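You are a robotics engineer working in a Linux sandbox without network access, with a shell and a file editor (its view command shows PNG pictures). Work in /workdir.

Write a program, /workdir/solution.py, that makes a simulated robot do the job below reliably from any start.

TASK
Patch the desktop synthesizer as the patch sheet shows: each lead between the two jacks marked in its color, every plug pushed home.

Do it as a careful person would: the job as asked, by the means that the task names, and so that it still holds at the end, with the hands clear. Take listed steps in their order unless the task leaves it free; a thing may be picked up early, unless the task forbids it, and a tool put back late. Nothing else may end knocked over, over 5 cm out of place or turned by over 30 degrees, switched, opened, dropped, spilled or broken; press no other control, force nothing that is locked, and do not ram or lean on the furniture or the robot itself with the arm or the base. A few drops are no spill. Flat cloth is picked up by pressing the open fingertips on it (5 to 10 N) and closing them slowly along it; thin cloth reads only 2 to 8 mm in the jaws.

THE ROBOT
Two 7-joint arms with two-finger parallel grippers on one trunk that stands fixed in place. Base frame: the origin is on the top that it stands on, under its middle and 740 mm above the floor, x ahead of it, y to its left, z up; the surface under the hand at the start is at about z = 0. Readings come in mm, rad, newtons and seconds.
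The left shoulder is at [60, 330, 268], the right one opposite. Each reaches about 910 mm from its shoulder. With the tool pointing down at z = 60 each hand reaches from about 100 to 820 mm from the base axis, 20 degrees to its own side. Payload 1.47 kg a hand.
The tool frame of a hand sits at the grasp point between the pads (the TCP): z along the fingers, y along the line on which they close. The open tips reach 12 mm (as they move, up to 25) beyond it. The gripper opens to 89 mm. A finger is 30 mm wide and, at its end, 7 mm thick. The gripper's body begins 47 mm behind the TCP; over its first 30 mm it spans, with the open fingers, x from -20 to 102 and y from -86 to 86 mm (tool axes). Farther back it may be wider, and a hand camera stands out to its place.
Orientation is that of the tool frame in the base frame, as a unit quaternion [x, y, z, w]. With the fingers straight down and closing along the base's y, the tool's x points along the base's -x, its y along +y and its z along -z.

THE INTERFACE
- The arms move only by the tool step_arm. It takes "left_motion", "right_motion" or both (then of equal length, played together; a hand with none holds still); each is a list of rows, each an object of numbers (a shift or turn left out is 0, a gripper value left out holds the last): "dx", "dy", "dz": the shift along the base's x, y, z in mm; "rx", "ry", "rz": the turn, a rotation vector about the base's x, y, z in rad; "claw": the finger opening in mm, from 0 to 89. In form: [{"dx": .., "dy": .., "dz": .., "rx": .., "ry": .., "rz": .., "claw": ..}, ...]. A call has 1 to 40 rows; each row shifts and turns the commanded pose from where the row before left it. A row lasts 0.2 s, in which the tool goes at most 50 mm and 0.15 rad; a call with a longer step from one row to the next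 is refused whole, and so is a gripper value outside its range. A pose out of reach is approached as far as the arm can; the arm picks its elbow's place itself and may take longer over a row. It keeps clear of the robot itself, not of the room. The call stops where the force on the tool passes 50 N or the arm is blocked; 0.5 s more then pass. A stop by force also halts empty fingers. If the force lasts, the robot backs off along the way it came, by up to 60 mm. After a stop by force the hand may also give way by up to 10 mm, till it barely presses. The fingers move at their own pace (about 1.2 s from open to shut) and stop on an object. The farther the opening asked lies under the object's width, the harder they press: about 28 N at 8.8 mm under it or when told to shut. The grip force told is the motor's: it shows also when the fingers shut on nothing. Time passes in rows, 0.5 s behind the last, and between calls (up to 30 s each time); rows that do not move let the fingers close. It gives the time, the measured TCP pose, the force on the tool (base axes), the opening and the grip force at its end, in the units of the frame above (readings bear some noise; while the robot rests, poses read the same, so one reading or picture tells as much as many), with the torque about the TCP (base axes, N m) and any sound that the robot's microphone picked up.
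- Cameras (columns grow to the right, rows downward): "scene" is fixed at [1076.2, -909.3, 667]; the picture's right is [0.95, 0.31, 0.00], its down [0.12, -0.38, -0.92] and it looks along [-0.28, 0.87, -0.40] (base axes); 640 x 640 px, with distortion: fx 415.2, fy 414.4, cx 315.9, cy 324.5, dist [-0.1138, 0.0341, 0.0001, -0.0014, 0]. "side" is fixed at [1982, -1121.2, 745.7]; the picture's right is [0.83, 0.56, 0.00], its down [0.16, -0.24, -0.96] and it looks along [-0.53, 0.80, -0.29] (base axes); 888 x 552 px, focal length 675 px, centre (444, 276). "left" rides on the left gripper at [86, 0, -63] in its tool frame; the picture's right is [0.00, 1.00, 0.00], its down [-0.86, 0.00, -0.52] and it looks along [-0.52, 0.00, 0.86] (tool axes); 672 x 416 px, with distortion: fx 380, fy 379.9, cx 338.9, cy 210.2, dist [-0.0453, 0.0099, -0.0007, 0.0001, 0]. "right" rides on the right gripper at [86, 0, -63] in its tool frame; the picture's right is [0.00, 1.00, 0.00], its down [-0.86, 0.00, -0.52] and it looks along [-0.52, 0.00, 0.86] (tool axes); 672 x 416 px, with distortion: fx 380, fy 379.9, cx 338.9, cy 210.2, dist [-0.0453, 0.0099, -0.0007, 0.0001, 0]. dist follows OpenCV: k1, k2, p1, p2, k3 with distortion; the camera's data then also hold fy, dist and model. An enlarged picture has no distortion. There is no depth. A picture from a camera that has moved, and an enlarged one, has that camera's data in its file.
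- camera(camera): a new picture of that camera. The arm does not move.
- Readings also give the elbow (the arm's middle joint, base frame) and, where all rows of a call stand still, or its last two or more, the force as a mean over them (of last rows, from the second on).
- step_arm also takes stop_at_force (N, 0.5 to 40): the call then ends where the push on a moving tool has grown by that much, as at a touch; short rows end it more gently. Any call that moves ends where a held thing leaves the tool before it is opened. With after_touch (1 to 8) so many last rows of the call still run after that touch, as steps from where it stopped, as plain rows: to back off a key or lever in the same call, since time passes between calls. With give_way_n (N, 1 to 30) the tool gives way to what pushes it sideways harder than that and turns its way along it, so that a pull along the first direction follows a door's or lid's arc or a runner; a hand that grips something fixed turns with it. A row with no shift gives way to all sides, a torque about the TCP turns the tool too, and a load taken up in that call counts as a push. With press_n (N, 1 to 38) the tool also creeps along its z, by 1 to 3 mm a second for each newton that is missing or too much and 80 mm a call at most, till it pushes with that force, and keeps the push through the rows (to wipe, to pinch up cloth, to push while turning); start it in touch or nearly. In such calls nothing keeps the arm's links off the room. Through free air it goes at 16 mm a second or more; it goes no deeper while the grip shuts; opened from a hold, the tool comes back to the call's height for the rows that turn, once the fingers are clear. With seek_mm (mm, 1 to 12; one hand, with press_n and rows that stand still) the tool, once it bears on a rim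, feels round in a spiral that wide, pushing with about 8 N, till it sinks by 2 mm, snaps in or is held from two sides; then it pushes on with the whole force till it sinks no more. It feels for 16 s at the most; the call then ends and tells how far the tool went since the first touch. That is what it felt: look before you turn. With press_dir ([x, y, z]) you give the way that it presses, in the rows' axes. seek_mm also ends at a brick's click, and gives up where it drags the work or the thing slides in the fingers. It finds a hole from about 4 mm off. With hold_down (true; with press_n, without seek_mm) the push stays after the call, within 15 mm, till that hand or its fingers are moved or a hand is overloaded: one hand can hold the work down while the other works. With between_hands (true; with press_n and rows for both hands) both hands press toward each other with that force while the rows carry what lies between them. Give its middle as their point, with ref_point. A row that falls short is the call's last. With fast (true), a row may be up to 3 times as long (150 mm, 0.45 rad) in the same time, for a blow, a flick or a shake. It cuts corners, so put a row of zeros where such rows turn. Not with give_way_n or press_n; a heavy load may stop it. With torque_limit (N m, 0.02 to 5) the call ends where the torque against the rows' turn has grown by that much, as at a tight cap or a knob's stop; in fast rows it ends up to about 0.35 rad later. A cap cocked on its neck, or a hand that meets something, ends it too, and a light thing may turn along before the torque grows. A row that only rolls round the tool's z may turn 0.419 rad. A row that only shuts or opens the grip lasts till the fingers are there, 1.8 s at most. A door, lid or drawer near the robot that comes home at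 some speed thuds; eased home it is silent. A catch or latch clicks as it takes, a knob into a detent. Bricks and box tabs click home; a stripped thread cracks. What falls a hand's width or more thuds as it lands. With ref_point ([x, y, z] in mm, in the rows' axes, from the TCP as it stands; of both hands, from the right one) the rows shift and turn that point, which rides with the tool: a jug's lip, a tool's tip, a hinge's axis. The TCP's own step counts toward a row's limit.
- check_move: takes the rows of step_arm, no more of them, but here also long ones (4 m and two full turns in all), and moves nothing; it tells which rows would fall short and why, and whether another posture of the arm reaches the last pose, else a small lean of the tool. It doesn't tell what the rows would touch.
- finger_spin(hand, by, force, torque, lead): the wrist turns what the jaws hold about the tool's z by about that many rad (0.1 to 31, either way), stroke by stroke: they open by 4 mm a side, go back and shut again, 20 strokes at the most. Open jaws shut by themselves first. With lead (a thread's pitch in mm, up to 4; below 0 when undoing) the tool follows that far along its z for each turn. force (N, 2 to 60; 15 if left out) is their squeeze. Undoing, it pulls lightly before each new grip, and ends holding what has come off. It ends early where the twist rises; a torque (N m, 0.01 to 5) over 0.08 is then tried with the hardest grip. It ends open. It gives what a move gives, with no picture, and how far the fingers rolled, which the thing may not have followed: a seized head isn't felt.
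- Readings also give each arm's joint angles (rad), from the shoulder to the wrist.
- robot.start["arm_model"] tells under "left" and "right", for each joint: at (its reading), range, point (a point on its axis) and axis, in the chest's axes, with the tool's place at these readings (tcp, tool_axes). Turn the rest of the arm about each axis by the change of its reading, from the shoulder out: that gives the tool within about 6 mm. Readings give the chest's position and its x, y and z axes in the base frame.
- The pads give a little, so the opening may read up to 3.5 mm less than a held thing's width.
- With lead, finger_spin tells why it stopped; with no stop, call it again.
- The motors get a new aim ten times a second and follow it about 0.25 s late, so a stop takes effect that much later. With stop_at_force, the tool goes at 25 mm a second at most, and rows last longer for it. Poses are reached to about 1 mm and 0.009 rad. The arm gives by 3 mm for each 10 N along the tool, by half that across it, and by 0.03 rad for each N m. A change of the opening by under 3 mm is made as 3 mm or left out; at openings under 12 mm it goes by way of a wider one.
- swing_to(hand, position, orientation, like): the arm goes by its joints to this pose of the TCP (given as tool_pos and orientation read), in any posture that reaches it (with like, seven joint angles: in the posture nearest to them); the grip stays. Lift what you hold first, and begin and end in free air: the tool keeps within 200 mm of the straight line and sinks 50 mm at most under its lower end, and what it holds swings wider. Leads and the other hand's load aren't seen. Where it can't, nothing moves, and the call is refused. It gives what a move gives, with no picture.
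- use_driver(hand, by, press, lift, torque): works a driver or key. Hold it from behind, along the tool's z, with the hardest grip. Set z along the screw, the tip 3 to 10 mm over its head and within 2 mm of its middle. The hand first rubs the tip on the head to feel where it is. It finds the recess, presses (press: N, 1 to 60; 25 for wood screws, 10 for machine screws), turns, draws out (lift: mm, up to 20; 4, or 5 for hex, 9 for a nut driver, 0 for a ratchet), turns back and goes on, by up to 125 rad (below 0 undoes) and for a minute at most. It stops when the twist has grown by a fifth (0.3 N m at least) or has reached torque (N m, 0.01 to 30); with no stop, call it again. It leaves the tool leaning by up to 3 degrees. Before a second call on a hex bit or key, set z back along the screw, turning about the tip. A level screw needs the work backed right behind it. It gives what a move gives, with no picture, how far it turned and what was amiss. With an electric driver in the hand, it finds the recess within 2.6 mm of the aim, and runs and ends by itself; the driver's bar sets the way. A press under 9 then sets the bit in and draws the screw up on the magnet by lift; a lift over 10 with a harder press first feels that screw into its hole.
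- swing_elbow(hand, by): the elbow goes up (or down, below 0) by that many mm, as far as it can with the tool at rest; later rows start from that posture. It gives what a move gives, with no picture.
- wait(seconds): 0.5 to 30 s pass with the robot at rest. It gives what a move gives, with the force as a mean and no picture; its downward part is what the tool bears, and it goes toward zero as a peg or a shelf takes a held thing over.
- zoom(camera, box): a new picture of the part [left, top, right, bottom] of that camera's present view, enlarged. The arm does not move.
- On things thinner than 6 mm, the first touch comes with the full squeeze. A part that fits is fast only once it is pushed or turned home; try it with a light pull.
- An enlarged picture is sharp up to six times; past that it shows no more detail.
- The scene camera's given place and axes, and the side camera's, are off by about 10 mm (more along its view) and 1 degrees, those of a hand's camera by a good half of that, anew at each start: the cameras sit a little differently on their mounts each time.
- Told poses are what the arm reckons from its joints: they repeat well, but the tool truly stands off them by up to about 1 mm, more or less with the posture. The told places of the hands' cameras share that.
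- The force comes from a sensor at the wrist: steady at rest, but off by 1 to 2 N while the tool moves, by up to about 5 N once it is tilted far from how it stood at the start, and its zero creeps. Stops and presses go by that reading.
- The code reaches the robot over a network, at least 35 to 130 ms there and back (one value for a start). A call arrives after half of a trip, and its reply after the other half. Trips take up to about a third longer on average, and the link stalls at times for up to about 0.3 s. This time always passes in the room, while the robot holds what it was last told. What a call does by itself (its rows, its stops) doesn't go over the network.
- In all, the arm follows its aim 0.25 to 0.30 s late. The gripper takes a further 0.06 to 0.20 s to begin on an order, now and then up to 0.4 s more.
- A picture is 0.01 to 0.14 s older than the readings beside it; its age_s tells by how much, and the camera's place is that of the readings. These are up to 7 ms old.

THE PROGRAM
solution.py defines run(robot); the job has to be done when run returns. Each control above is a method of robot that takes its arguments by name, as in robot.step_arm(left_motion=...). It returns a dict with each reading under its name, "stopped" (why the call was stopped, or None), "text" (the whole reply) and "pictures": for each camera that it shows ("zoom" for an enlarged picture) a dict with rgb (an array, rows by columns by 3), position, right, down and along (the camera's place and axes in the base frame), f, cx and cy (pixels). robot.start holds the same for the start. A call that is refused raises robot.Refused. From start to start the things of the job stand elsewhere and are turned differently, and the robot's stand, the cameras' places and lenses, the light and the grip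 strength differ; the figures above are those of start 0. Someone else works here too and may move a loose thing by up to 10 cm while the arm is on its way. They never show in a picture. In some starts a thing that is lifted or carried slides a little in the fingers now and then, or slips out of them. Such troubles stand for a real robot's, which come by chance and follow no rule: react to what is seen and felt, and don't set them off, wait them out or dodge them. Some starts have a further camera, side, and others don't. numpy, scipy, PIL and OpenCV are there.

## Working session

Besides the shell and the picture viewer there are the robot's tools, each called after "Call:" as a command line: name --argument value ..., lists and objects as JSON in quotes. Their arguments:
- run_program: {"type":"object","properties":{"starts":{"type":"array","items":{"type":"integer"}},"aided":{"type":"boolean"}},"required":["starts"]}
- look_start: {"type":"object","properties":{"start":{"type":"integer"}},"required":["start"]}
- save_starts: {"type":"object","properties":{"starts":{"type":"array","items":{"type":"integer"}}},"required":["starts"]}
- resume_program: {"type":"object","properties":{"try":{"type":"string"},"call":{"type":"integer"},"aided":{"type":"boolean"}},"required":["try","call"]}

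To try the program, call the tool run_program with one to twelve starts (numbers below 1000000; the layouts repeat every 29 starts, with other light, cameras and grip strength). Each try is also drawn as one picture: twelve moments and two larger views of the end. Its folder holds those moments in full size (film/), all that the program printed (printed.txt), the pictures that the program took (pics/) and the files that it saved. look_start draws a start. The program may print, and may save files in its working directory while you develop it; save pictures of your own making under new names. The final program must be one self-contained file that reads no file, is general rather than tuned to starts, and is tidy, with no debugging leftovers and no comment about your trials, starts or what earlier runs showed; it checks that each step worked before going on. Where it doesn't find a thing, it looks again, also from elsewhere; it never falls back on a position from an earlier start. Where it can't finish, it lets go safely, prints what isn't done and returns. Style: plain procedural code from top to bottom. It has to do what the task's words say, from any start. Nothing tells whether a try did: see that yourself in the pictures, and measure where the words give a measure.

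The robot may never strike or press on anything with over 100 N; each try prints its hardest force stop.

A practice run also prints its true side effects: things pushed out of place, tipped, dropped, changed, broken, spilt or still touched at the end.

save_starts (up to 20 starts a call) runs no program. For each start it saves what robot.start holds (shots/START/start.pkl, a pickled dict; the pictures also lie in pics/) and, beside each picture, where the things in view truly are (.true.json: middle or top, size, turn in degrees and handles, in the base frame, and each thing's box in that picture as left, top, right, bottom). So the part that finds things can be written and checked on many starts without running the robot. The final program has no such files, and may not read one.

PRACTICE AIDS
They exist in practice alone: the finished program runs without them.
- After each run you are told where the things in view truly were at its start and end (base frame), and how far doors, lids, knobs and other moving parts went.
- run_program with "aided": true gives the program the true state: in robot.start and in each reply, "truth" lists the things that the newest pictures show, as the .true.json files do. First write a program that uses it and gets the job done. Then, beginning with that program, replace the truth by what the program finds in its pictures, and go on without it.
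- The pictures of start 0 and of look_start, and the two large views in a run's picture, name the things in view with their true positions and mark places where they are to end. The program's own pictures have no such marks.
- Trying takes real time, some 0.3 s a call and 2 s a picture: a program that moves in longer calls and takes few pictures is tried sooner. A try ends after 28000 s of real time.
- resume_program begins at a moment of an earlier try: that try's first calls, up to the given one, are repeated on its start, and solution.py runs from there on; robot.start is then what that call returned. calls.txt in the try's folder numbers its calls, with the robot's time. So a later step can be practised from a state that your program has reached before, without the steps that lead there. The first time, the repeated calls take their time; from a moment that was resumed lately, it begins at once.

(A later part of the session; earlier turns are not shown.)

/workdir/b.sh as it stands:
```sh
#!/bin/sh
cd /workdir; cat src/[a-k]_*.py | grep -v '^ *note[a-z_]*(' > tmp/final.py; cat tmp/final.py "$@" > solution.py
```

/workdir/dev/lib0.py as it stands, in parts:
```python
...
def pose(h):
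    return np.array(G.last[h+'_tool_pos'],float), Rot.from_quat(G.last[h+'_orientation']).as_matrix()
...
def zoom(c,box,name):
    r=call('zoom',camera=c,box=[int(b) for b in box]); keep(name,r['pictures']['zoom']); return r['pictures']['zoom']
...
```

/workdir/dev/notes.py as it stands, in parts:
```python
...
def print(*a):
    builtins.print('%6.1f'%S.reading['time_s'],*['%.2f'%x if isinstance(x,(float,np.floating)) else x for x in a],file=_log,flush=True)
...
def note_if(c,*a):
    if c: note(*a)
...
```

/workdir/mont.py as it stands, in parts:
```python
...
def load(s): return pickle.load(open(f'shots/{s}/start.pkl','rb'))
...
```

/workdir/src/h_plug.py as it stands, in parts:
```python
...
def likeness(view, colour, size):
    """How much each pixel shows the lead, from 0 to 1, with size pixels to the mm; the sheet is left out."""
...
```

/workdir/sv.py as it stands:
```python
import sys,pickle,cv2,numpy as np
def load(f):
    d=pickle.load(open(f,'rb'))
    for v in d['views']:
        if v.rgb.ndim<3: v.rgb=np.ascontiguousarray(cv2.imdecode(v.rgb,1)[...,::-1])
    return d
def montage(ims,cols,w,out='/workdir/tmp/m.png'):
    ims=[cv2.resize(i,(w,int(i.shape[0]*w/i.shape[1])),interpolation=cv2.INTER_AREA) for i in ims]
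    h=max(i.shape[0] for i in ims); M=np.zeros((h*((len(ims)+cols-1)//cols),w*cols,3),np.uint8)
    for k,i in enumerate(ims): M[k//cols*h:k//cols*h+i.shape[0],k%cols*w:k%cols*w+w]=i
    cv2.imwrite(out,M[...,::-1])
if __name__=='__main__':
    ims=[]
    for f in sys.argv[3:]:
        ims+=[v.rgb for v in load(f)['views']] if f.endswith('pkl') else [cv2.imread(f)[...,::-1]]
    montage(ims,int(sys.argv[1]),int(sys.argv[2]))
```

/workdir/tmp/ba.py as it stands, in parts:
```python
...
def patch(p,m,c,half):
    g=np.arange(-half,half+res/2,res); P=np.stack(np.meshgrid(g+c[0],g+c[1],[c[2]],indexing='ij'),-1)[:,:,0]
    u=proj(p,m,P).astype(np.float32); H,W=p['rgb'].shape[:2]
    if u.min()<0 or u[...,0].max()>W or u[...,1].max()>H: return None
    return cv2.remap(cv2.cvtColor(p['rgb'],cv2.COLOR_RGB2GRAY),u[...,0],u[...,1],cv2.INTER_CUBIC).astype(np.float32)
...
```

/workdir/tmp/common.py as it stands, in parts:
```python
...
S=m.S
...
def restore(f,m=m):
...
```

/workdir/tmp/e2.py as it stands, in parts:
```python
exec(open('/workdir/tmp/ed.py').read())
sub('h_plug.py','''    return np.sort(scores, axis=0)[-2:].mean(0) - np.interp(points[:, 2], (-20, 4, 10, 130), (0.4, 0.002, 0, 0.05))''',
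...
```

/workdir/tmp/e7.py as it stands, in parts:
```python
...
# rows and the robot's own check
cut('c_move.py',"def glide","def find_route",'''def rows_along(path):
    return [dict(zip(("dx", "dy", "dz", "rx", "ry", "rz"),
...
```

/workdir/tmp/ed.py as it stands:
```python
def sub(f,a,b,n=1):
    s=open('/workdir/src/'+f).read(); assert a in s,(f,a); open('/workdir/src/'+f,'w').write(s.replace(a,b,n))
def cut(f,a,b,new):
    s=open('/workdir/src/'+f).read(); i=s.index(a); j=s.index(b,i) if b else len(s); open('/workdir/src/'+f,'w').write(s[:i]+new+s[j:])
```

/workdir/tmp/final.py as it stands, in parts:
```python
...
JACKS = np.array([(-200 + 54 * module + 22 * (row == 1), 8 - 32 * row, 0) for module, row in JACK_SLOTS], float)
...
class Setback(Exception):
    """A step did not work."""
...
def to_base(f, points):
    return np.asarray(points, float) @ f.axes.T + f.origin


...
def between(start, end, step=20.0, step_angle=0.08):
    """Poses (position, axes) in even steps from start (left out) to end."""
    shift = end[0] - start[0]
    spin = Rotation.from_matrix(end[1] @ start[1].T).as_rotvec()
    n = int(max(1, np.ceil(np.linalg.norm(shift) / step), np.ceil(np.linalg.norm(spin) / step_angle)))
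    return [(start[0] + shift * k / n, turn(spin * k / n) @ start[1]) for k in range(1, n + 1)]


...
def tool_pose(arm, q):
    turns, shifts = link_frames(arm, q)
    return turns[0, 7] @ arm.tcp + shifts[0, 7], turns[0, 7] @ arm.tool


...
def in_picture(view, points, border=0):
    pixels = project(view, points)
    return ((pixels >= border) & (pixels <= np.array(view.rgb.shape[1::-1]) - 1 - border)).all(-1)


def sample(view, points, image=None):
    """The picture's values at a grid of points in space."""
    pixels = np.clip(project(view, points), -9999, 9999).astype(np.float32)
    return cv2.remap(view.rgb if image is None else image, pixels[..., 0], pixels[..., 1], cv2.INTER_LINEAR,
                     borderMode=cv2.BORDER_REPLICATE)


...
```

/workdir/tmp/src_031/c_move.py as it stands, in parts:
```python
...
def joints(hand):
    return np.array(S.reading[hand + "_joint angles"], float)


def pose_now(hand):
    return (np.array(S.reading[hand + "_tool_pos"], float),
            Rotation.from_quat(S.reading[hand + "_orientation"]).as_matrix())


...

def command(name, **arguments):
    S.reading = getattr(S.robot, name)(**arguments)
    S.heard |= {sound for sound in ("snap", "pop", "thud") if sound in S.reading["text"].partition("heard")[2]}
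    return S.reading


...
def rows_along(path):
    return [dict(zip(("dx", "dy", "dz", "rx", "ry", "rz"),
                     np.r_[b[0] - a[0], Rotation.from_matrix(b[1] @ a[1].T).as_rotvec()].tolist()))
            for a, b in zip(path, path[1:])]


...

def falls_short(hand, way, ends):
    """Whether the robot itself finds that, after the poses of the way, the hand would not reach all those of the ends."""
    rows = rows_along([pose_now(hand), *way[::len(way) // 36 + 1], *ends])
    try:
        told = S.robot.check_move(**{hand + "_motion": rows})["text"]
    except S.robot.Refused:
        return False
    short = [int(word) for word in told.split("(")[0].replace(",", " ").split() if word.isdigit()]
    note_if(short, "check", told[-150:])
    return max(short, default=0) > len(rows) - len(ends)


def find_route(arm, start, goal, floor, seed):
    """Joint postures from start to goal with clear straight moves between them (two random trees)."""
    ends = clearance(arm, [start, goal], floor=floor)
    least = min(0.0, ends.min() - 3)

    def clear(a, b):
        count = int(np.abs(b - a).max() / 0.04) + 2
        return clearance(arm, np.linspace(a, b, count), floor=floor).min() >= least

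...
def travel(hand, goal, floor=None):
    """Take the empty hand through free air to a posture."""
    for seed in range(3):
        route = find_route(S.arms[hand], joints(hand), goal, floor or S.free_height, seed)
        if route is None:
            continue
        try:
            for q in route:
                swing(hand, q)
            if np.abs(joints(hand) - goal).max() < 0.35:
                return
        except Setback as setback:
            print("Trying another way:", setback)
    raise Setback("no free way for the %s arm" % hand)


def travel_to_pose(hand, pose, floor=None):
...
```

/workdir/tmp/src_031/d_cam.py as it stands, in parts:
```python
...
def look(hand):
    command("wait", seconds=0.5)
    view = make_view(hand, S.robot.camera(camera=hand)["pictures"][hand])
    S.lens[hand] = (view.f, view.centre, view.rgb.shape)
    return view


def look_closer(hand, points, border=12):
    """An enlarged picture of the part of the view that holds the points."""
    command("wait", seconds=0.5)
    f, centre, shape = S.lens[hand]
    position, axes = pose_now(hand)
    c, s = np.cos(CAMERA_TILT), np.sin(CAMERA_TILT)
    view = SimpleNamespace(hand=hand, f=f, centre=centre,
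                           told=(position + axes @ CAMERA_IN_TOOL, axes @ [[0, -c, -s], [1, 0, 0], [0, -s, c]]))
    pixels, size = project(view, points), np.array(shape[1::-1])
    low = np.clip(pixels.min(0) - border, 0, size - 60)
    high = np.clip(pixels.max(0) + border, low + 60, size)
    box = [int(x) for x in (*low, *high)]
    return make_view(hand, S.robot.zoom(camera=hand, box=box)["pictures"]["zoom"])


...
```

```bash
cd /workdir && cat src/k_run.py; cat dev/notes.py dev/n8.py dev/few.py dev/fast.py; ls dev; cat tmp/ed.py tmp/common.py
```

```text
# ---------------------------------------------------------------- the job

def plugs_shown(views, synth):
    """The seated plugs whose colour shows over their jacks in any of the pictures."""
    shown = set()
    for view in views:
        for colour in set(S.seated.values()):
            image = likeness(view, colour, view.f / 380)
            for jack in set(S.seated) & set(S.patch[colour]):
                barrel = to_base(synth, JACKS[jack] + np.outer([4, 9, 14, 19], UP))
                if in_picture(view, barrel).all() and sample(view, barrel[None], image).min() > 0.5:
                    shown.add(jack)
    return shown


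def find_synth_again(views):
    """Follow the synthesizer if the pictures show that it has been moved; tells whether they show it at all."""
    def support(synth):
        return max(len(fit_synth(view, synth, (4,))[1]) for view in views) + len(plugs_shown(views, synth))

    here = support(S.synth)
    if here < 13:
        spread = 24 if here > 3 else 180
        found = find_synth(views, S.synth.origin, 130, S.synth.yaw + np.radians(np.arange(-spread, spread + 1, 3)))[0]
        there = support(found)
        note("synth", here, there, found.origin - S.synth.origin, np.degrees(wrap(found.yaw - S.synth.yaw)))
        if there > max(here + 1, 5):
            S.synth, here = found, there
    return here > 5


def search(colours, places, twist=0.0):
    """Look at one place after another (u, v) till the loose plugs of these colours have been seen."""
    for colour in colours:
        S.lying[colour] = []
    for u, v in places:
        missing = [colour for colour in colours if len(S.lying[colour]) < loose_count(colour)]
        if not missing:
            return
        target = to_base(S.synth, [u, v, -PANEL_HEIGHT])
        views = look_round(target, twist)
        note_view("search", *views, centre=target)
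        if abs(u) < SYNTH_HALF[0] and views:
            find_synth_again(views)
        for colour in missing:
            for plug in find_plugs(colour, views, target, 290):
                apart = [np.linalg.norm(plug.point - known.point) for known in S.lying[colour]]
                if len(apart) < loose_count(colour) and all(20 < d < CABLE_LENGTH + 70 for d in apart):
                    note("found", colour, plug.score, to_frame(S.synth, plug.point), plug.axis @ S.synth.axes)
                    S.lying[colour].append(plug)


def look_at_plug(hand, colour, point, over):
    """Close pictures from several sides of the station over the point; gives the plug as they show it, or None."""
    corners = point + 95 * np.array([[1, 0, 0], [-1, 0, 0], [0, 1, 0], [0, -1, 0]])
    views, best = [], None
    for shift, lean in (((0, 65), 0.1), ((0, -65), 0.1), ((-70, 0), 0.3), ((70, 0), -0.1), ((0, 0), 0.1), ((0, 0), None)):
        viewpoint = over if lean is None else Station(over.place + turn(UP * over.yaw)[:, :2] @ shift, over.yaw, lean)
        way = way_through(hand, [station_now(hand), viewpoint])
        if not can_follow(hand, way):
            continue
        go_along(hand, way, 40)
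        views.append(look_closer(hand, corners))
        if len(views) > 1:
            best = max(find_plugs(colour, views, point, 130), default=None,
                       key=lambda seen: seen.score - np.linalg.norm(seen.point - point) / 500)
            if len(views) > 3 or best and best.score > 0.82:
                break
    note_view("plug", *views, centre=point, colour=colour)
    return best


def measure_plug(colour, taking):
    """Look at the plug from over its pick, and once more if it lies far from there."""
    over = raised(taking.pick, HOVER_HEIGHT)
    seen = look_at_plug(taking.hand, colour, taking.plug.point, over)
    if seen is None:
        raise Setback("the %s plug is not where it was" % colour)
    off = (seen.point - taking.plug.point) * [1, 1, 0]
    if np.linalg.norm(off) > 40:
        seen = look_at_plug(taking.hand, colour, seen.point, over._replace(place=over.place + off)) or seen
    note_seen(colour, seen, taking.plug)
    S.lying[colour] = [seen if plug is taking.plug else plug for plug in S.lying[colour]]
    return seen


def robot_agrees(plan):
    """Ask the robot whether it will reach the plug and the jack; a place that it won't is shunned from now on."""
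    hand, pick = plan.taking.hand, plan.taking.pick
    way = way_through(hand, [station_now(hand), raised(pick, HOVER_HEIGHT), pick])
    checks = [(way, [pick], pick)]
    if plan.jack is not None:
        checks.append((way + sum(plan.legs, []), seating_stations(plan.jack, plan.yaw), jack_mark(plan.jack, plan.yaw)))
    for stations, ends, mark in checks:
        if falls_short(hand, list(map(station_pose, stations)), list(map(station_pose, ends))):
            S.mishaps.append((hand, mark, HOPELESS, 0.2))
            return False
    return True


def stand_by(plan):
    S.hand, S.trying = plan.taking.hand, plan.taking.pick
    park(other_hand(S.hand))
    travel(S.hand, plan.posture)


def approach(colour):
    """Bring a hand over a loose plug of the lead and measure the plug; gives the plan to go on from there."""
    measured = None
    for _ in range(6):
        plan = choose_plan(colour, S.lying[colour])
        if plan is None:
            raise Setback("no way to take a plug of the %s lead" % colour)
        note("plan", colour, describe(plan))
        stand_by(plan)
        if plan.taking.plug is not measured:
            measured = measure_plug(colour, plan.taking)
            first, plan = plan, choose_plan(colour, [measured], S.hand)
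            if plan is None or (plan.jack is None) > (first.jack is None) or plan.cost > first.cost + 1:
                continue
            note("then", describe(plan))
        if robot_agrees(plan):
            S.trying = plan.taking.pick
            return plan
    raise Setback("no steady plan for the %s lead" % colour)


def find_lead(colour, twist):
    near = to_frame(S.synth, S.last_place[colour])[:2]
    places = sorted(SEARCH_PLACES, key=lambda place: np.linalg.norm(place - near))
    search([colour], [(np.clip(near[0], -150, 150), -90)] + places, twist)


def check_panel():
    """Look at the seated plugs from several sides; those that don't show are no longer counted as seated."""
    unseen, found = set(S.seated), False
    S.heard.clear()
    for hand, twist in zip(2 * (S.hand, other_hand(S.hand)), (0, 0, 0.4, 0.4)):
        if unseen or not found:
            park(other_hand(hand))
            views = panel_views(hand, twist)
            note_view("check", *views)
            if views and find_synth_again(views):
                unseen, found = unseen - plugs_shown(views, S.synth), True
    if not found:
        raise Setback("the synthesizer is not to be seen")
    for jack in unseen:
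        colour = S.seated.pop(jack)
        S.lying[colour], S.last_place[colour] = [], to_base(S.synth, JACKS[jack])
        print("No %s plug shows in %s." % (colour, JACK_NAMES[jack]))


def patch_lead(colour):
    """Seat the lead's loose plugs, looking for them anew after a setback; gives up for now after three in a row."""
    setbacks = 0
    for attempt in range(9):
        if loose_count(colour) == 0 or setbacks == 3:
            return
        try:
            S.trying = None
            if not S.lying[colour]:
                find_lead(colour, 0.5 * (attempt % 3 - 1))
            carry_out(colour, approach(colour))
            note_scene(colour)
            setbacks = 0
        except Setback as setback:
            print("The %s lead: %s" % (colour, setback))
            note_scene("fail_" + colour)
            setbacks += 1
            if S.trying is not None:
                S.mishaps.append((S.hand, S.trying, 1.5, 0.6))
                S.last_place[colour] = S.trying.place
            put_down(S.hand, colour)
        if S.heard & {"pop", "thud"}:
            check_panel()


def lead_order():
    """From one end of the panel to the other, beginning where an arm's foot stands in front of it."""
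    feet = to_frame(S.synth, [foot_of(hand) for hand in HANDS])
    way = -1 if any(v < 0 and 0 < u < SYNTH_HALF[0] + 35 for u, v, _ in feet) else 1
    return sorted(S.patch, key=lambda colour: way * JACKS[S.patch[colour], 0].mean())


def get_ready(robot):
    S.robot, S.reading = robot, robot.start
    S.arms = {hand: make_arm(robot.start, hand) for hand in HANDS}
    S.mount = {hand: np.zeros(6) for hand in HANDS}
    S.synth = S.sheet = None
    S.lens, S.colour_table, S.patch, S.seated, S.lying, S.memory = {}, {}, {}, {}, {}, {}
    S.free_height, S.hand, S.mishaps, S.heard = SHEET_HEIGHT + 20, HANDS[0], [], set()


def outline(points):
    return cv2.convexHull(np.array(points, np.float32)[:, :2].copy())


def map_table():
    """The outline of what is known of the table, and of the boards on which the leads lie side by side."""
    plugs = sum(S.lying.values(), [])
    known = [plug.point for plug in plugs] + [foot_of(hand) for hand in HANDS]
    known += list(to_base(S.synth, [[u, v, 0] for u in (-SYNTH_HALF[0], SYNTH_HALF[0]) for v in (-200, 220)]))
    known += [to_base(S.synth, [to_frame(S.synth, plug.point)[0] - 15, 220, 0]) for plug in plugs]
    S.table = outline(known)
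    (beyond, beside), S.boards = BOARD_MARGINS, []
    for side in (-1, 1):
        group = [plug for plug in plugs if side * to_frame(S.synth, plug.point)[0] > SYNTH_HALF[0]]
        if group:
            yaw = np.angle(sum(np.exp(2j * yaw_of(plug.axis)) for plug in group)) / 2
            S.boards.append(outline([plug.point + a * np.sign(plug.axis @ heading(yaw)) * heading(yaw) + b * heading(yaw + np.pi / 2)
                                     for plug in group for a in (beyond, beyond - BOARD_LENGTH) for b in (-beside, beside)]))


def look_things_over():
    survey()
    views = calibrate_hands()
    for hand in HANDS:
        learn_colours(hand, views)
    S.patch = read_patch()
    S.laid_at = {colour: [] for colour in S.patch}
    S.last_place = {colour: S.synth.origin for colour in S.patch}
    search(list(S.patch), SEARCH_PLACES[:3])
    map_table()


def run(robot):
    get_ready(robot)
    try:
        look_things_over()
        for _ in range(3):
            for colour in lead_order():
                patch_lead(colour)
            check_panel()
            if not any(loose_count(colour) for colour in S.patch):
                break
    except Setback as setback:
        print("Stopping:", setback)
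    for hand in HANDS:
        try:
            park(hand)
        except Setback as setback:
            print("The %s hand stays where it is: %s" % (hand, setback))
    undone = ["%s in %s" % (colour, JACK_NAMES[jack]) for colour in S.patch for jack in S.patch[colour] if jack not in S.seated]
    if undone or not S.patch:
        print("Not done:", ", ".join(undone) or "no lead is patched")
    else:
        print("All leads are patched.")

# ---- dev only
import pickle, builtins, os, re, time
np.set_printoptions(precision=1,suppress=True,linewidth=170)
_log=open('log.txt','w'); os.makedirs('views',exist_ok=True); _T0=time.time()
START=int(re.search(r'start(\d+)',os.getcwd()).group(1)) if 'start' in os.getcwd() else None
def print(*a):
    builtins.print('%6.1f'%S.reading['time_s'],*['%.2f'%x if isinstance(x,(float,np.floating)) else x for x in a],file=_log,flush=True)
def note(*a): print(' ',*a)
def note_if(c,*a):
    if c: note(*a)
class _Rob:
    def __init__(s,r): s.r=r; s.truth=None
    def __getattr__(s,k):
        f=getattr(s.r,k)
        if k in('camera','zoom','step_arm','swing_to','wait'):
            def g(**a):
                x=f(**a); s.truth=x.get('truth') or s.truth
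                if 'heard' in x['text'] and 'snap' not in x['text']: note('SOUND',[l for l in x['text'].splitlines() if 'heard' in l])
                if x.get('stopped') and 'changed by as much' not in x['stopped']: note('STOP',x['stopped'])
                return x
            return g
        return f
_make_view=make_view
def make_view(hand,picture):
    v=_make_view(hand,picture); v.truth=S.robot.truth; v.time=S.reading['time_s']; return v
_K=[0]
def note_view(kind,*views,**k):
    vs=[SimpleNamespace(**{**vars(v),'rgb':cv2.imencode('.jpg',v.rgb[...,::-1],[1,97,cv2.IMWRITE_JPEG_SAMPLING_FACTOR,cv2.IMWRITE_JPEG_SAMPLING_FACTOR_444])[1]}) for v in views]
    pickle.dump(dict(k,views=vs,synth=S.synth,sheet=S.sheet,mount=S.mount,seated=dict(S.seated),lens=S.lens,lying=S.lying,patch=S.patch,table=getattr(S,'table',None),boards=getattr(S,'boards',None),reading={k:v for k,v in S.reading.items() if k not in('pictures',)}),open('views/%04d_%s.pkl'%(S.reading['time_s'],kind),'wb'))
    if not os.path.exists('views/tables.pkl'): pickle.dump({h:{c:t.astype(np.float16) for c,t in T.items()} for h,T in S.colour_table.items()},open('views/tables.pkl','wb'))
def describe(p):
    if p.jack is None: return 'move %s %.2f roll %.1f %s'%(p.taking.hand,p.cost,p.taking.pick.roll,[to_frame(S.synth,l.point)[:2].round() for l in p.laid])
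    rel=lambda y:round(np.degrees(wrap(y-S.synth.yaw)))
    return '%s j%d %.1f t%d r%d yaw %d H %d %s'%(p.taking.hand[0],p.jack,p.cost,np.degrees(p.taking.tilt),np.degrees(p.taking.pick.roll),rel(p.yaw),max(x[0][2] for x in p.legs[0]),'' if not p.laid else 'rest %s %d'%(to_frame(S.synth,p.laid[0].point).round().astype(int),rel(yaw_of(p.laid[0].axis))))
def note_held(tag,hand,ahead=None):
    t=''
    if 'truth' in S.robot.start and TRUTH_HELD:
        S.robot.camera(camera=hand); p,R=pose_now(hand)
        T=[t for t in S.robot.truth or [] if t['name'].endswith('mini plug') and np.linalg.norm(t['centre']-p)<55]
        if T: x=min(T,key=lambda t:np.linalg.norm(t['centre']-p-R@[-4,0,30])); t='T tilt %d %s z%d'%(x['tilt'],R.T@(x['centre']-p),x['centre'][2])
    a=heading(station_now(hand)[1]); note(tag,t,'F',force_now(hand)@np.c_[a,np.cross(a,UP),UP],'w%.1f'%S.reading[hand+'_grip_width'])
TRUTH_HELD=True
def note_seen(colour,p,old):
    T=true_plugs([S.robot.truth],colour); t=''
    if T:
        q=min(T,key=lambda q:np.linalg.norm(p.point-q.point)); e=p.point-q.point
        t='err %s %d deg'%(np.array([e@q.axis,e@np.cross(UP,q.axis),e[2]]),np.degrees(np.arccos(min(1,p.axis@q.axis))))
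    note('seen',p.score,to_frame(S.synth,p.point),'yaw %d dip %d'%(np.degrees(wrap(yaw_of(p.axis)-S.synth.yaw)),np.degrees(dip_of(p))),'off %d'%np.linalg.norm(p.point-old.point),t)
def note_scene(name):
    c=S.robot.start['pictures']['scene']; P=to_base(S.synth,[[u,v,z] for u in(-330,330) for v in(-270,80) for z in(-50,150)])
    d=(P-c['position'])@np.c_[c['right'],c['down'],c['along']]; px=np.array([c['cx'],c['cy']])+c['f']*d[:,:2]/d[:,2:]
    lo,hi=np.clip(px.min(0),0,600),np.clip(px.max(0),40,640)
    cv2.imwrite('s%04d_%s.jpg'%(S.reading['time_s'],name),S.robot.zoom(camera='scene',box=[int(x) for x in(*lo,*hi)])['pictures']['zoom']['rgb'][...,::-1])
    note('==',name,len(S.seated),'real %d cpu %d'%(time.time()-_T0,time.process_time()))
def _far(plan,c0):
    if 'truth' not in S.robot.start or not plan.laid: return None
    c=S.robot.start['pictures']['scene']; d=(c0-c['position'])@np.c_[c['right'],c['down'],c['along']]; px=np.array([c['cx'],c['cy']])+c['f']*d[:2]/d[2]
    lo,hi=np.clip(px-45,0,580),np.clip(px+45,60,640); S.robot.zoom(camera='scene',box=[int(x) for x in(*lo,*hi)])
    T=[t for t in S.robot.truth or [] if t['name']==S.colour+' mini plug' and np.linalg.norm(t['centre']-c0)<140 and np.linalg.norm(t['centre']-pose_now(plan.taking.hand)[0])>60]
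    return min(T,key=lambda t:np.linalg.norm(t['centre']-c0)) if T else None
HANG=0
def note_hang(plan):
    st=station_now(plan.taking.hand); out=[]
    for k in range(HANG):
        t=_far(plan,st.place-65*heading(st.yaw)-265*UP)
        if t: out.append(((t['centre']-st.place)@turn(UP*st.yaw)).round().astype(int).tolist())
        command('wait',seconds=0.5)
    if HANG: note('hang',out)
def note_far(plan):
    t=HANG and plan.laid and _far(plan,plan.laid[-1].point)
    if t: note('far',to_frame(S.synth,t['centre']).round(),'tilt',t['tilt'])
_carry_out=carry_out
def carry_out(colour,plan):
    S.colour=colour; _carry_out(colour,plan)
_run=run
def run(robot):
    try: _run(_Rob(robot))
    except Exception as e:
        if type(e).__name__=='Enough': return print('enough')
        import traceback; print(traceback.format_exc())
def note_stop(tag,hand,*a):
    note(tag,*a,to_frame(S.synth,station_now(hand).place).round(),'F',force_now(hand),(S.reading['stopped'] or '')[:90].split('): ')[-1])
    if tag=='hooked' or len(S.seated)>1: note_scene(tag)
NLEADS=8; TMAX=3300
_lead_order=lead_order
class Enough(Exception): pass
_patch_lead=patch_lead
def patch_lead(colour):
    if lead_order().index(colour)>=NLEADS or S.reading['time_s']>TMAX: raise Enough()
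    _patch_lead(colour)
_approach=approach
def approach(colour):
    if S.reading['time_s']>TMAX: raise Enough()
    return _approach(colour)
TRUTH_HELD=False
e1.py
e2.py
e3.py
e4.py
e5.py
e6.py
e7.py
e8.py
e9.py
fast.py
few.py
h1.py
h2.py
hang.py
i1.py
kin.py
lib0.py
lib1.py
log.py
n2.py
n4.py
n8.py
notes.py
nul.py
quick.py
rec.py
t_aid.py
t_all.py
t_cal.py
t_survey.py
t_sw.py
truth.py
x1.py
x2.py
x3.py
def sub(f,a,b,n=1):
    s=open('/workdir/src/'+f).read(); assert a in s,(f,a); open('/workdir/src/'+f,'w').write(s.replace(a,b,n))
def cut(f,a,b,new):
    s=open('/workdir/src/'+f).read(); i=s.index(a); j=s.index(b,i) if b else len(s); open('/workdir/src/'+f,'w').write(s[:i]+new+s[j:])
import sys; sys.path.insert(0,'/workdir')
import pickle,time,glob,os,json,re,numpy as np,cv2
import solution as m
from sv import load,montage
from types import SimpleNamespace as NS
np.set_printoptions(precision=1,suppress=True,linewidth=170)
S=m.S
exec('def describe'+open('/workdir/dev/notes.py').read().split('def note_held')[0].split('def describe')[1],m.__dict__)
def restore(f,m=m):
    d=load(f); S=m.S
    lay=int(re.search(r'start(\d+)',f).group(1))%29
    m.get_ready(NS(start=pickle.load(open(f'/workdir/shots/{lay}/start.pkl','rb'))))
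    S.synth,S.sheet,S.mount,S.seated,S.lens,S.lying,S.patch,S.reading=[d[k] for k in('synth','sheet','mount','seated','lens','lying','patch','reading')]
    for P in S.lying.values():
        for p in P: p.beyond=getattr(p,'beyond',0)
    S.table,S.boards,S.free_height=d['table'],d.get('boards'),190
    S.laid_at={c:[] for c in S.patch}
    S.colour_table={h:{c:t.astype(np.float32) for c,t in T.items()} for h,T in pickle.load(open(os.path.dirname(f)+'/tables.pkl','rb')).items()}
    return d
def show(p): return '%.2f %s y%d d%d'%(p.score,m.to_frame(S.synth,p.point).round().astype(int),np.degrees(m.wrap(m.yaw_of(p.axis)-S.synth.yaw)),np.degrees(m.dip_of(p)))
```

```bash
cd /workdir && ls runs | tail -15; d=$(ls -d runs/*031*300* 2>/dev/null); echo $d; ls $d | head -30; sed -n 825,835p $d/calls.txt | cut -c1-260; cat ls.sh; cat tmp/w3.py; ls runs/031*/views/*check* | wc -l
```

```text
030_start40
030_start41
030_start42
031_start290
031_start291
031_start292
031_start293
031_start294
031_start295
031_start298
031_start300
031_start302
031_start303
031_start307
031_start312
runs/031_start300
calls.txt
film
film.png
log.txt
pics
printed.txt
s0321_red.jpg
s0401_red.jpg
s0519_orange.jpg
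s0606_orange.jpg
s0632_fail_yellow.jpg
s0676_fail_yellow.jpg
s0808_yellow.jpg
s0906_yellow.jpg
s1072_green.jpg
s1161_green.jpg
s1286_pink.jpg
s1373_pink.jpg
s1487_fail_purple.jpg
s1560_fail_purple.jpg
s1575_fail_purple.jpg
s1699_blue.jpg
s1784_blue.jpg
s1854_fail_white.jpg
s2008_white.jpg
s2071_white.jpg
s2152_white.jpg
s2242_fail_purple.jpg
s2258_fail_purple.jpg
s2273_fail_purple.jpg
825 1444.9 s step_arm
826 1446.1 s step_arm
827 1462.5 s step_arm
828 1473.1 s step_arm
829 1475.7 s wait
830 1484.2 s step_arm
831 1485.2 s step_arm
832 1486.3 s wait
833 1486.4 s zoom
834 1487.5 s wait
835 1487.6 s camera
#!/bin/sh
# ls.sh run start : one short line per event
grep -v -E "found|  press|from |arc |hole offset|picked|then |calibrated|touch [0-9]|pin |caught True|refused${3:+|$3}" /workdir/runs/$1_start$2/log.txt | sed -E 's/ +/ /g; s/\[ /[/g; s/array//; s/ roll 0.0//; s/ r0 / /; s/ real [0-9]+ cpu [0-9]+//; s/^ ?([0-9]+)\.[0-9]/\1/; s/([0-9])\.[0-9]?([] ])/\1\2/g; s/The [a-z]+ lead: /! /; s/ plan / /' | cut -c1-120
from common import *
import collections
for f in sorted(glob.glob('runs/031_start*/views/*_check.pkl')):
    d=restore(f); seated=dict(S.seated); S.seated={}
    C=collections.Counter(j for v in d['views'] for j in m.spot_jacks(v,S.synth,3)); S.seated=seated
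    sh=m.plugs_shown(d['views'],S.synth)
    print(f[14:].replace('/views/',' ')[:8],len(d['views']),'falsely empty',{int(j):n for j,n in C.items() if j in seated},'free',[C[j] for j in range(20) if j not in seated],'unshown',set(seated)-sh)
44
```

```bash
cd /workdir && awk '$1>1370 && $1<1495' runs/031_start300/log.txt | cut -c1-200 | tail -14; ls runs/031_start300/views | awk -F_ '$1>1350 && $1<1500'; cat dev/truth.py | head -30; sed -n 1,200p dev/x3.py | head -30
```

```text
1373.8   == pink 10 real 2415 cpu 96
1373.8   plan purple r j12 3.7 t55 r0 yaw 40 H 345 rest [-170 -164  -41] -150
1426.6   seen 0.91 [-273.3  137.1  -35. ] yaw 83 dip -3 off 1 
1426.6   plan purple r j12 3.4 t55 r0 yaw -20 H 345 rest [-186 -130  -41] -160
1446.1   picked  F [0.3 0.3 0.1] w11.2
1487.5 The purple lead: the jack is not where it was
1487.5   == fail_purple 10 real 2550 cpu 112
1487.5   SOUND ['heard: thud']
1426_plug.pkl

def true_plugs(truths,colour):
    """plugs of that colour from truth lists (latest wins)"""
    out=[]
    for T in truths[::-1]:
        if not T: continue
        L=[t for t in T if t['name']==colour+' mini lead']
        for t in T:
            if t['name']==colour+' mini plug':
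                c=np.array(t['centre'],float)
                if any(np.linalg.norm(c-o.centre)<15 for o in out): continue
                LL=L or [t for U in truths[::-1] if U for t in U if t['name']==colour+' mini lead']
                if not LL: continue
                e=min((np.array(x,float) for x in LL[0]['corners']),key=lambda x:np.linalg.norm(x-c))
                ax=unit(c-e)
                if t['tilt']==90: ax=unit(ax*[1,1,0]); c[2]-=.5
                out.append(SimpleNamespace(centre=c,axis=ax,point=c-6.5*ax))
    return out

def gaps(arm,q):
    c=sphere_centres(arm,q)[0]; o=S.arms[other_hand(arm.hand)]; oc=sphere_centres(o,joints(o.hand))[0]
    D=pair_distances(c,oc)-arm.radius[:,None]-o.radius
    i,j=np.unravel_index(D.argmin(),D.shape)
    W=pair_distances(c,c)-arm.radius[:,None]-arm.radius
    W[~((arm.link[:,None]>=5)&(arm.link<=2)|(arm.link[:,None]==7)&(arm.link<=4))]=999
    k,l=np.unravel_index(W.argmin(),W.shape)
    return (D.min(),int(arm.link[i]),int(i),int(o.link[j]),int(j)),(W.min(),int(arm.link[k]),int(k),int(arm.link[l]),int(l))
def rows_for(hand,way):
    path=[pose_now(hand)]+[station_pose(w) for w in way]
    return [dict(zip(("dx","dy","dz","rx","ry","rz"),np.r_[b[0]-a[0],Rotation.from_matrix(b[1]@a[1].T).as_rotvec()].tolist())) for a,b in zip(path,path[1:])]
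def _run(robot):
    get_ready(robot); survey(); out=[]; t0=time.time()
    for h in HANDS: set_grip(h,READY_OPENING)
    near=min(HANDS,key=lambda h:np.linalg.norm(foot_of(h)-S.synth.origin)); sg=1 if near=='right' else -1
    for hand in HANDS:
        park(other_hand(hand)); arm=S.arms[hand]
        p=to_base(S.synth,[-sg*60,0,200]); travel_to_pose(hand,station_pose(Station(p,yaw_of(p-foot_of(hand)),0)))
        for j in ((11,12,13,14,15,17,18) if sg>0 else (1,2,3,4,5,7)):
            for k,yaw in enumerate(S.synth.yaw+JACK_YAWS):
                st=seating_stations(j,yaw); way=way_through(hand,[station_now(hand),raised(Station(st[0].place,yaw),200),st[0]])[::-2][::-1]+st[1:]
                r=robot.check_move(**{hand+'_motion':rows_for(hand,way)})
                q=joints(hand); G=[]
                for w in way:
                    q,ok=solve_joints(arm,q,station_pose(w),14); G.append((gaps(arm,q),bool(ok[0]),limit_margin(arm,q)[0],q[0]))
                out.append((hand,j,k,r['text'],G))
    pickle.dump(out,open('x2.pkl','wb')); builtins.print(time.time()-t0)
```

```bash
cd /workdir && grep -H " check " runs/031_start*/log.txt runs/030_start*/log.txt | cut -c6-230; cat > tmp/w4.py <<'EOF'
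from common import *
import collections
def ev(views,jack,colour,imgs):
    barrel=m.to_base(S.synth,m.JACKS[jack]+np.outer([4,9,14,19],m.UP)); out=[]
    for v,im in zip(views,imgs[colour]):
        if m.in_picture(v,barrel).all(): out.append(m.sample(v,barrel[None],im)[0])
    return np.array(out)
lo=[];fake=[]
for f in sorted(glob.glob('runs/031_start*/views/*_check.pkl')):
    d=restore(f); V=d['views']
    if not V: continue
    imgs={c:[m.likeness(v,c,v.f/380) for v in V] for c in set(S.seated.values())}
    row=[]
    for j,c in S.seated.items():
        e=ev(V,j,c,imgs)
        if len(e) and e.min(1).max()<0.5: row.append('%d:%.2f/%.2f(%d)'%(j,e.min(1).max(),e.mean(1).max(),len(e)))
        elif not len(e): row.append('%d:out'%j)
    for j in (0,6,16,19):
        for c in imgs:
            if min(np.linalg.norm(m.JACKS[j]-m.JACKS[k]) for k in S.patch[c])<120:
                e=ev(V,j,c,imgs)
                if len(e): fake.append((e.min(1).max(),e.mean(1).max()))
    print(f[14:17],f[-14:-10],V[0].hand[0],len(V),*row)
fake=np.array(fake); print(len(fake),np.percentile(fake,[50,75,90,95,99],axis=0).T.round(2).tolist())
EOF
./b.sh dev/truth.py; cd /workdir; PYTHONPATH=tmp python3 tmp/w4.py
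```

```text
031_start303/log.txt:2055.0   check d would fall short: row 9 (row 9: the arm would meet the robot's body; short by 28.0 mm and 0.0 rad; no clear posture reaches the last pose from here)
031_start303/log.txt:2055.0   check d would fall short: row 9 (row 9: the arm would meet the robot's body; short by 28.0 mm and 0.0 rad; another posture of the arm reaches the last pose)Traceback (most recent call last):
  File "/workdir/tmp/w4.py", line 1, in <module>
    from common import *
  File "/workdir/tmp/common.py", line 2, in <module>
    import pickle,time,glob,os,json,re,numpy as np,cv2
ModuleNotFoundError: No module named 'cv2'
```

```bash
cd /workdir; python3 tmp/w4.py
```

```text
290 1855 l 4
291 2492 r 4 15:0.27/0.40(4)
291 2519 l 4 15:0.48/0.70(4)
291 2544 r 4 15:0.14/0.38(4) 4:0.44/0.78(4)
291 2569 l 4
292 1908 l 4
293 2826 l 4 15:0.49/0.73(4)
293 2853 r 4
294 2486 l 4
294 2660 r 4 4:0.00/0.53(3)
294 2687 l 4
295 2096 l 4 13:0.32/0.80(4)
295 2123 r 4 4:0.40/0.70(4)
298 2524 r 4 15:0.25/0.49(4)
298 2550 l 4 15:0.44/0.74(4)
298 2576 r 4 15:0.32/0.65(4)
298 2603 l 4
300 1516 r 4 4:0.43/0.74(4)
300 1543 l 4
300 2173 l 4 10:0.14/0.76(4)
300 2202 r 4 4:0.42/0.56(4) 17:0.00/0.72(2)
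300 2296 l 4 10:0.31/0.73(4) 15:0.42/0.71(4)
300 2324 r 4 4:0.40/0.61(4) 17:0.02/0.74(2)
300 2416 l 4 10:0.45/0.85(4)
300 2443 r 4 17:0.00/0.70(2)
302 2239 r 4 4:0.45/0.80(3)
302 2267 l 4 4:0.08/0.32(4)
302 2292 r 4 4:0.00/0.44(2)
302 2320 l 4 4:0.38/0.73(4)
302 2955 r 4
303 2478 r 4 15:0.21/0.50(4) 11:0.40/0.73(4) 3:0.43/0.76(4)
303 2506 l 4 15:0.09/0.67(4)
303 2532 r 4 15:0.26/0.44(4)
303 2560 l 4 15:0.37/0.78(4)
303 2933 r 4 15:0.31/0.51(4) 11:0.16/0.63(4) 5:0.50/0.75(4)
303 2960 l 4 15:0.03/0.71(4) 3:0.45/0.79(4)
303 2988 r 4 15:0.13/0.54(4)
303 3016 l 4
307 2319 l 4 5:0.01/0.54(3)
307 2345 r 4 3:0.48/0.72(4)
307 2506 l 4 5:0.02/0.55(3)
307 2532 r 4 3:0.44/0.79(4)
312 1941 l 4 4:0.39/0.66(2) 10:0.00/0.25(4) 15:0.40/0.66(4)
312 1965 r 4
758 [[0.0, 0.0, 0.1, 0.73, 0.91], [0.0, 0.14, 0.61, 0.9, 0.98]]
```

```bash
cd /workdir; cp -r src tmp/src_031b; cat > tmp/e1.py <<'EOF'
exec(open('/workdir/tmp/ed.py').read())
# ---- moving
sub('c_move.py','''def command(name, **arguments):
    S.reading = getattr(S.robot, name)(**arguments)
    S.heard |= {sound for sound in ("snap", "pop", "thud") if sound in S.reading["text"].partition("heard")[2]}
    return S.reading
''','''def ask(name, **arguments):
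    """Call the robot, and keep in mind what it has heard."""
    reply = getattr(S.robot, name)(**arguments)
    S.heard |= {sound for sound in ("snap", "pop", "thud") if sound in reply["text"].partition("heard")[2]}
    return reply


def command(name, **arguments):
    S.reading = ask(name, **arguments)
    return S.reading
''')
cut('c_move.py','def falls_short(','def find_route(','''def falls_short(hand, way, ends):
    """Whether the robot itself finds that the hand would not reach the poses of the way and then those of its ends."""
    rows = rows_along([pose_now(hand), *way[::len(way) // 36 + 1], *ends])
    try:
        told = ask("check_move", **{hand + "_motion": rows})["text"]
    except S.robot.Refused:
        return False
    note_if("fall short" in told, "check", told[-150:])
    return any(word.isdigit() for word in told.split("(")[0].replace(",", " ").split())


''')
sub('c_move.py','''    """Take the empty hand through free air to a posture."""
    for seed in range(3):
        route = find_route(S.arms[hand], joints(hand), goal, floor or S.free_height, seed)
''','''    """Take the empty hand through free air to a posture; the robot may choose another that reaches the same pose."""
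    for seed in range(3):
        route = find_route(S.arms[hand], joints(hand), goal, floor or S.free_height, seed)
''')
sub('c_move.py','''            print("Trying another way:", setback)
    raise Setback("no free way for the %s arm" % hand)
''','''            print("Trying another way:", setback)
    if len(between(pose_now(hand), tool_pose(S.arms[hand], goal))) > 1:
        raise Setback("no free way for the %s arm" % hand)
''')
sub('d_cam.py','S.robot.camera(camera=hand)["pictures"]','ask("camera", camera=hand)["pictures"]')
sub('d_cam.py','S.robot.zoom(camera=hand, box=box)["pictures"]','ask("zoom", camera=hand, box=box)["pictures"]')
EOF
python3 tmp/e1.py; grep -rh "check_move\|would" runs/0[01]*/log.txt runs/0[01]*/printed.txt 2>/dev/null | cut -c1-200 | sort | uniq -c | sort -rn | head -5; python3 - <<'EOF'
import pickle,glob,re,collections
for f in glob.glob('/workdir/runs/*/x2.pkl')[:1]:
    o=pickle.load(open(f,'rb')); C=collections.Counter(re.sub(r'[\d.]+','N',x[3])[:230] for x in o)
    for k,n in C.most_common(5): print(n,k)
EOF
sed -n 1,40p tmp/c1.py
```

```text
      1 check_move -> right hand would fall short: row 1 (row 1: the arm is stretched; short by 511.0 mm and 0.0 rad; no clear posture reaches the last pose from here) [] real 0.5
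      1 check_move -> every row is in reach [] real 0.2
157 every row is in reach
9 right hand would fall short: row N, N, N (row N: joint N, N at its end (N is at the shoulder); short by N mm and N rad; another posture of the arm reaches the last pose)
7 right hand would fall short: row N, N, N (row N: the arm would meet the robot's body; short by N mm and N rad; no clear posture reaches the last pose from here; it does with the tool turned by [-N, N, N] rad about the base axes)
5 left hand would fall short: row N, N, N, N (row N: the arm would meet the other arm; short by N mm and N rad; no clear posture reaches the last pose from here)
5 right hand would fall short: row N, N, N (row N: the arm would meet the robot's body; short by N mm and N rad; no clear posture reaches the last pose from here; it does with the tool turned by [-N, N, -N] rad about the base axes)
from common import *
ims=[]
for f in sys.argv[1:]:
    d=restore(f); V=d['views']
    for c in set(S.seated.values()):
        if m.loose_count(c)!=1: continue
        j=m.seated_jack(c); t=time.time(); P,sh=m.trace_cable(c,V,j)
        print(f[5:],c,j,len(V),'%.1fs'%(time.time()-t),'end',m.to_frame(S.synth,P[-1]).round(),''.join(str(min(9,int(x*10))) for x in sh))
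        for v in V[:3]:
            px=m.project(v,P); im=v.rgb.copy(); c0=(px.min(0)+px.max(0))/2; r=max(np.ptp(px,axis=0).max()/2+30,60)
            M=np.array([[160/r,0,160-c0[0]*160/r],[0,160/r,160-c0[1]*160/r]]); im=cv2.warpAffine(im,M,(320,320),flags=cv2.INTER_CUBIC)
            for p in px: cv2.circle(im,tuple((M[:,:2]@p+M[:,2]).round().astype(int).tolist()),1,(0,255,255),-1)
            ims.append(im)
        ims+=[ims[-1]*0]*(3-len(V[:3]))
ims+=[ims[-1]*0]*(-len(ims)%6)
cv2.imwrite('/workdir/tmp/m.png',np.vstack([np.hstack(ims[i:i+6]) for i in range(0,len(ims),6)])[...,::-1])
```

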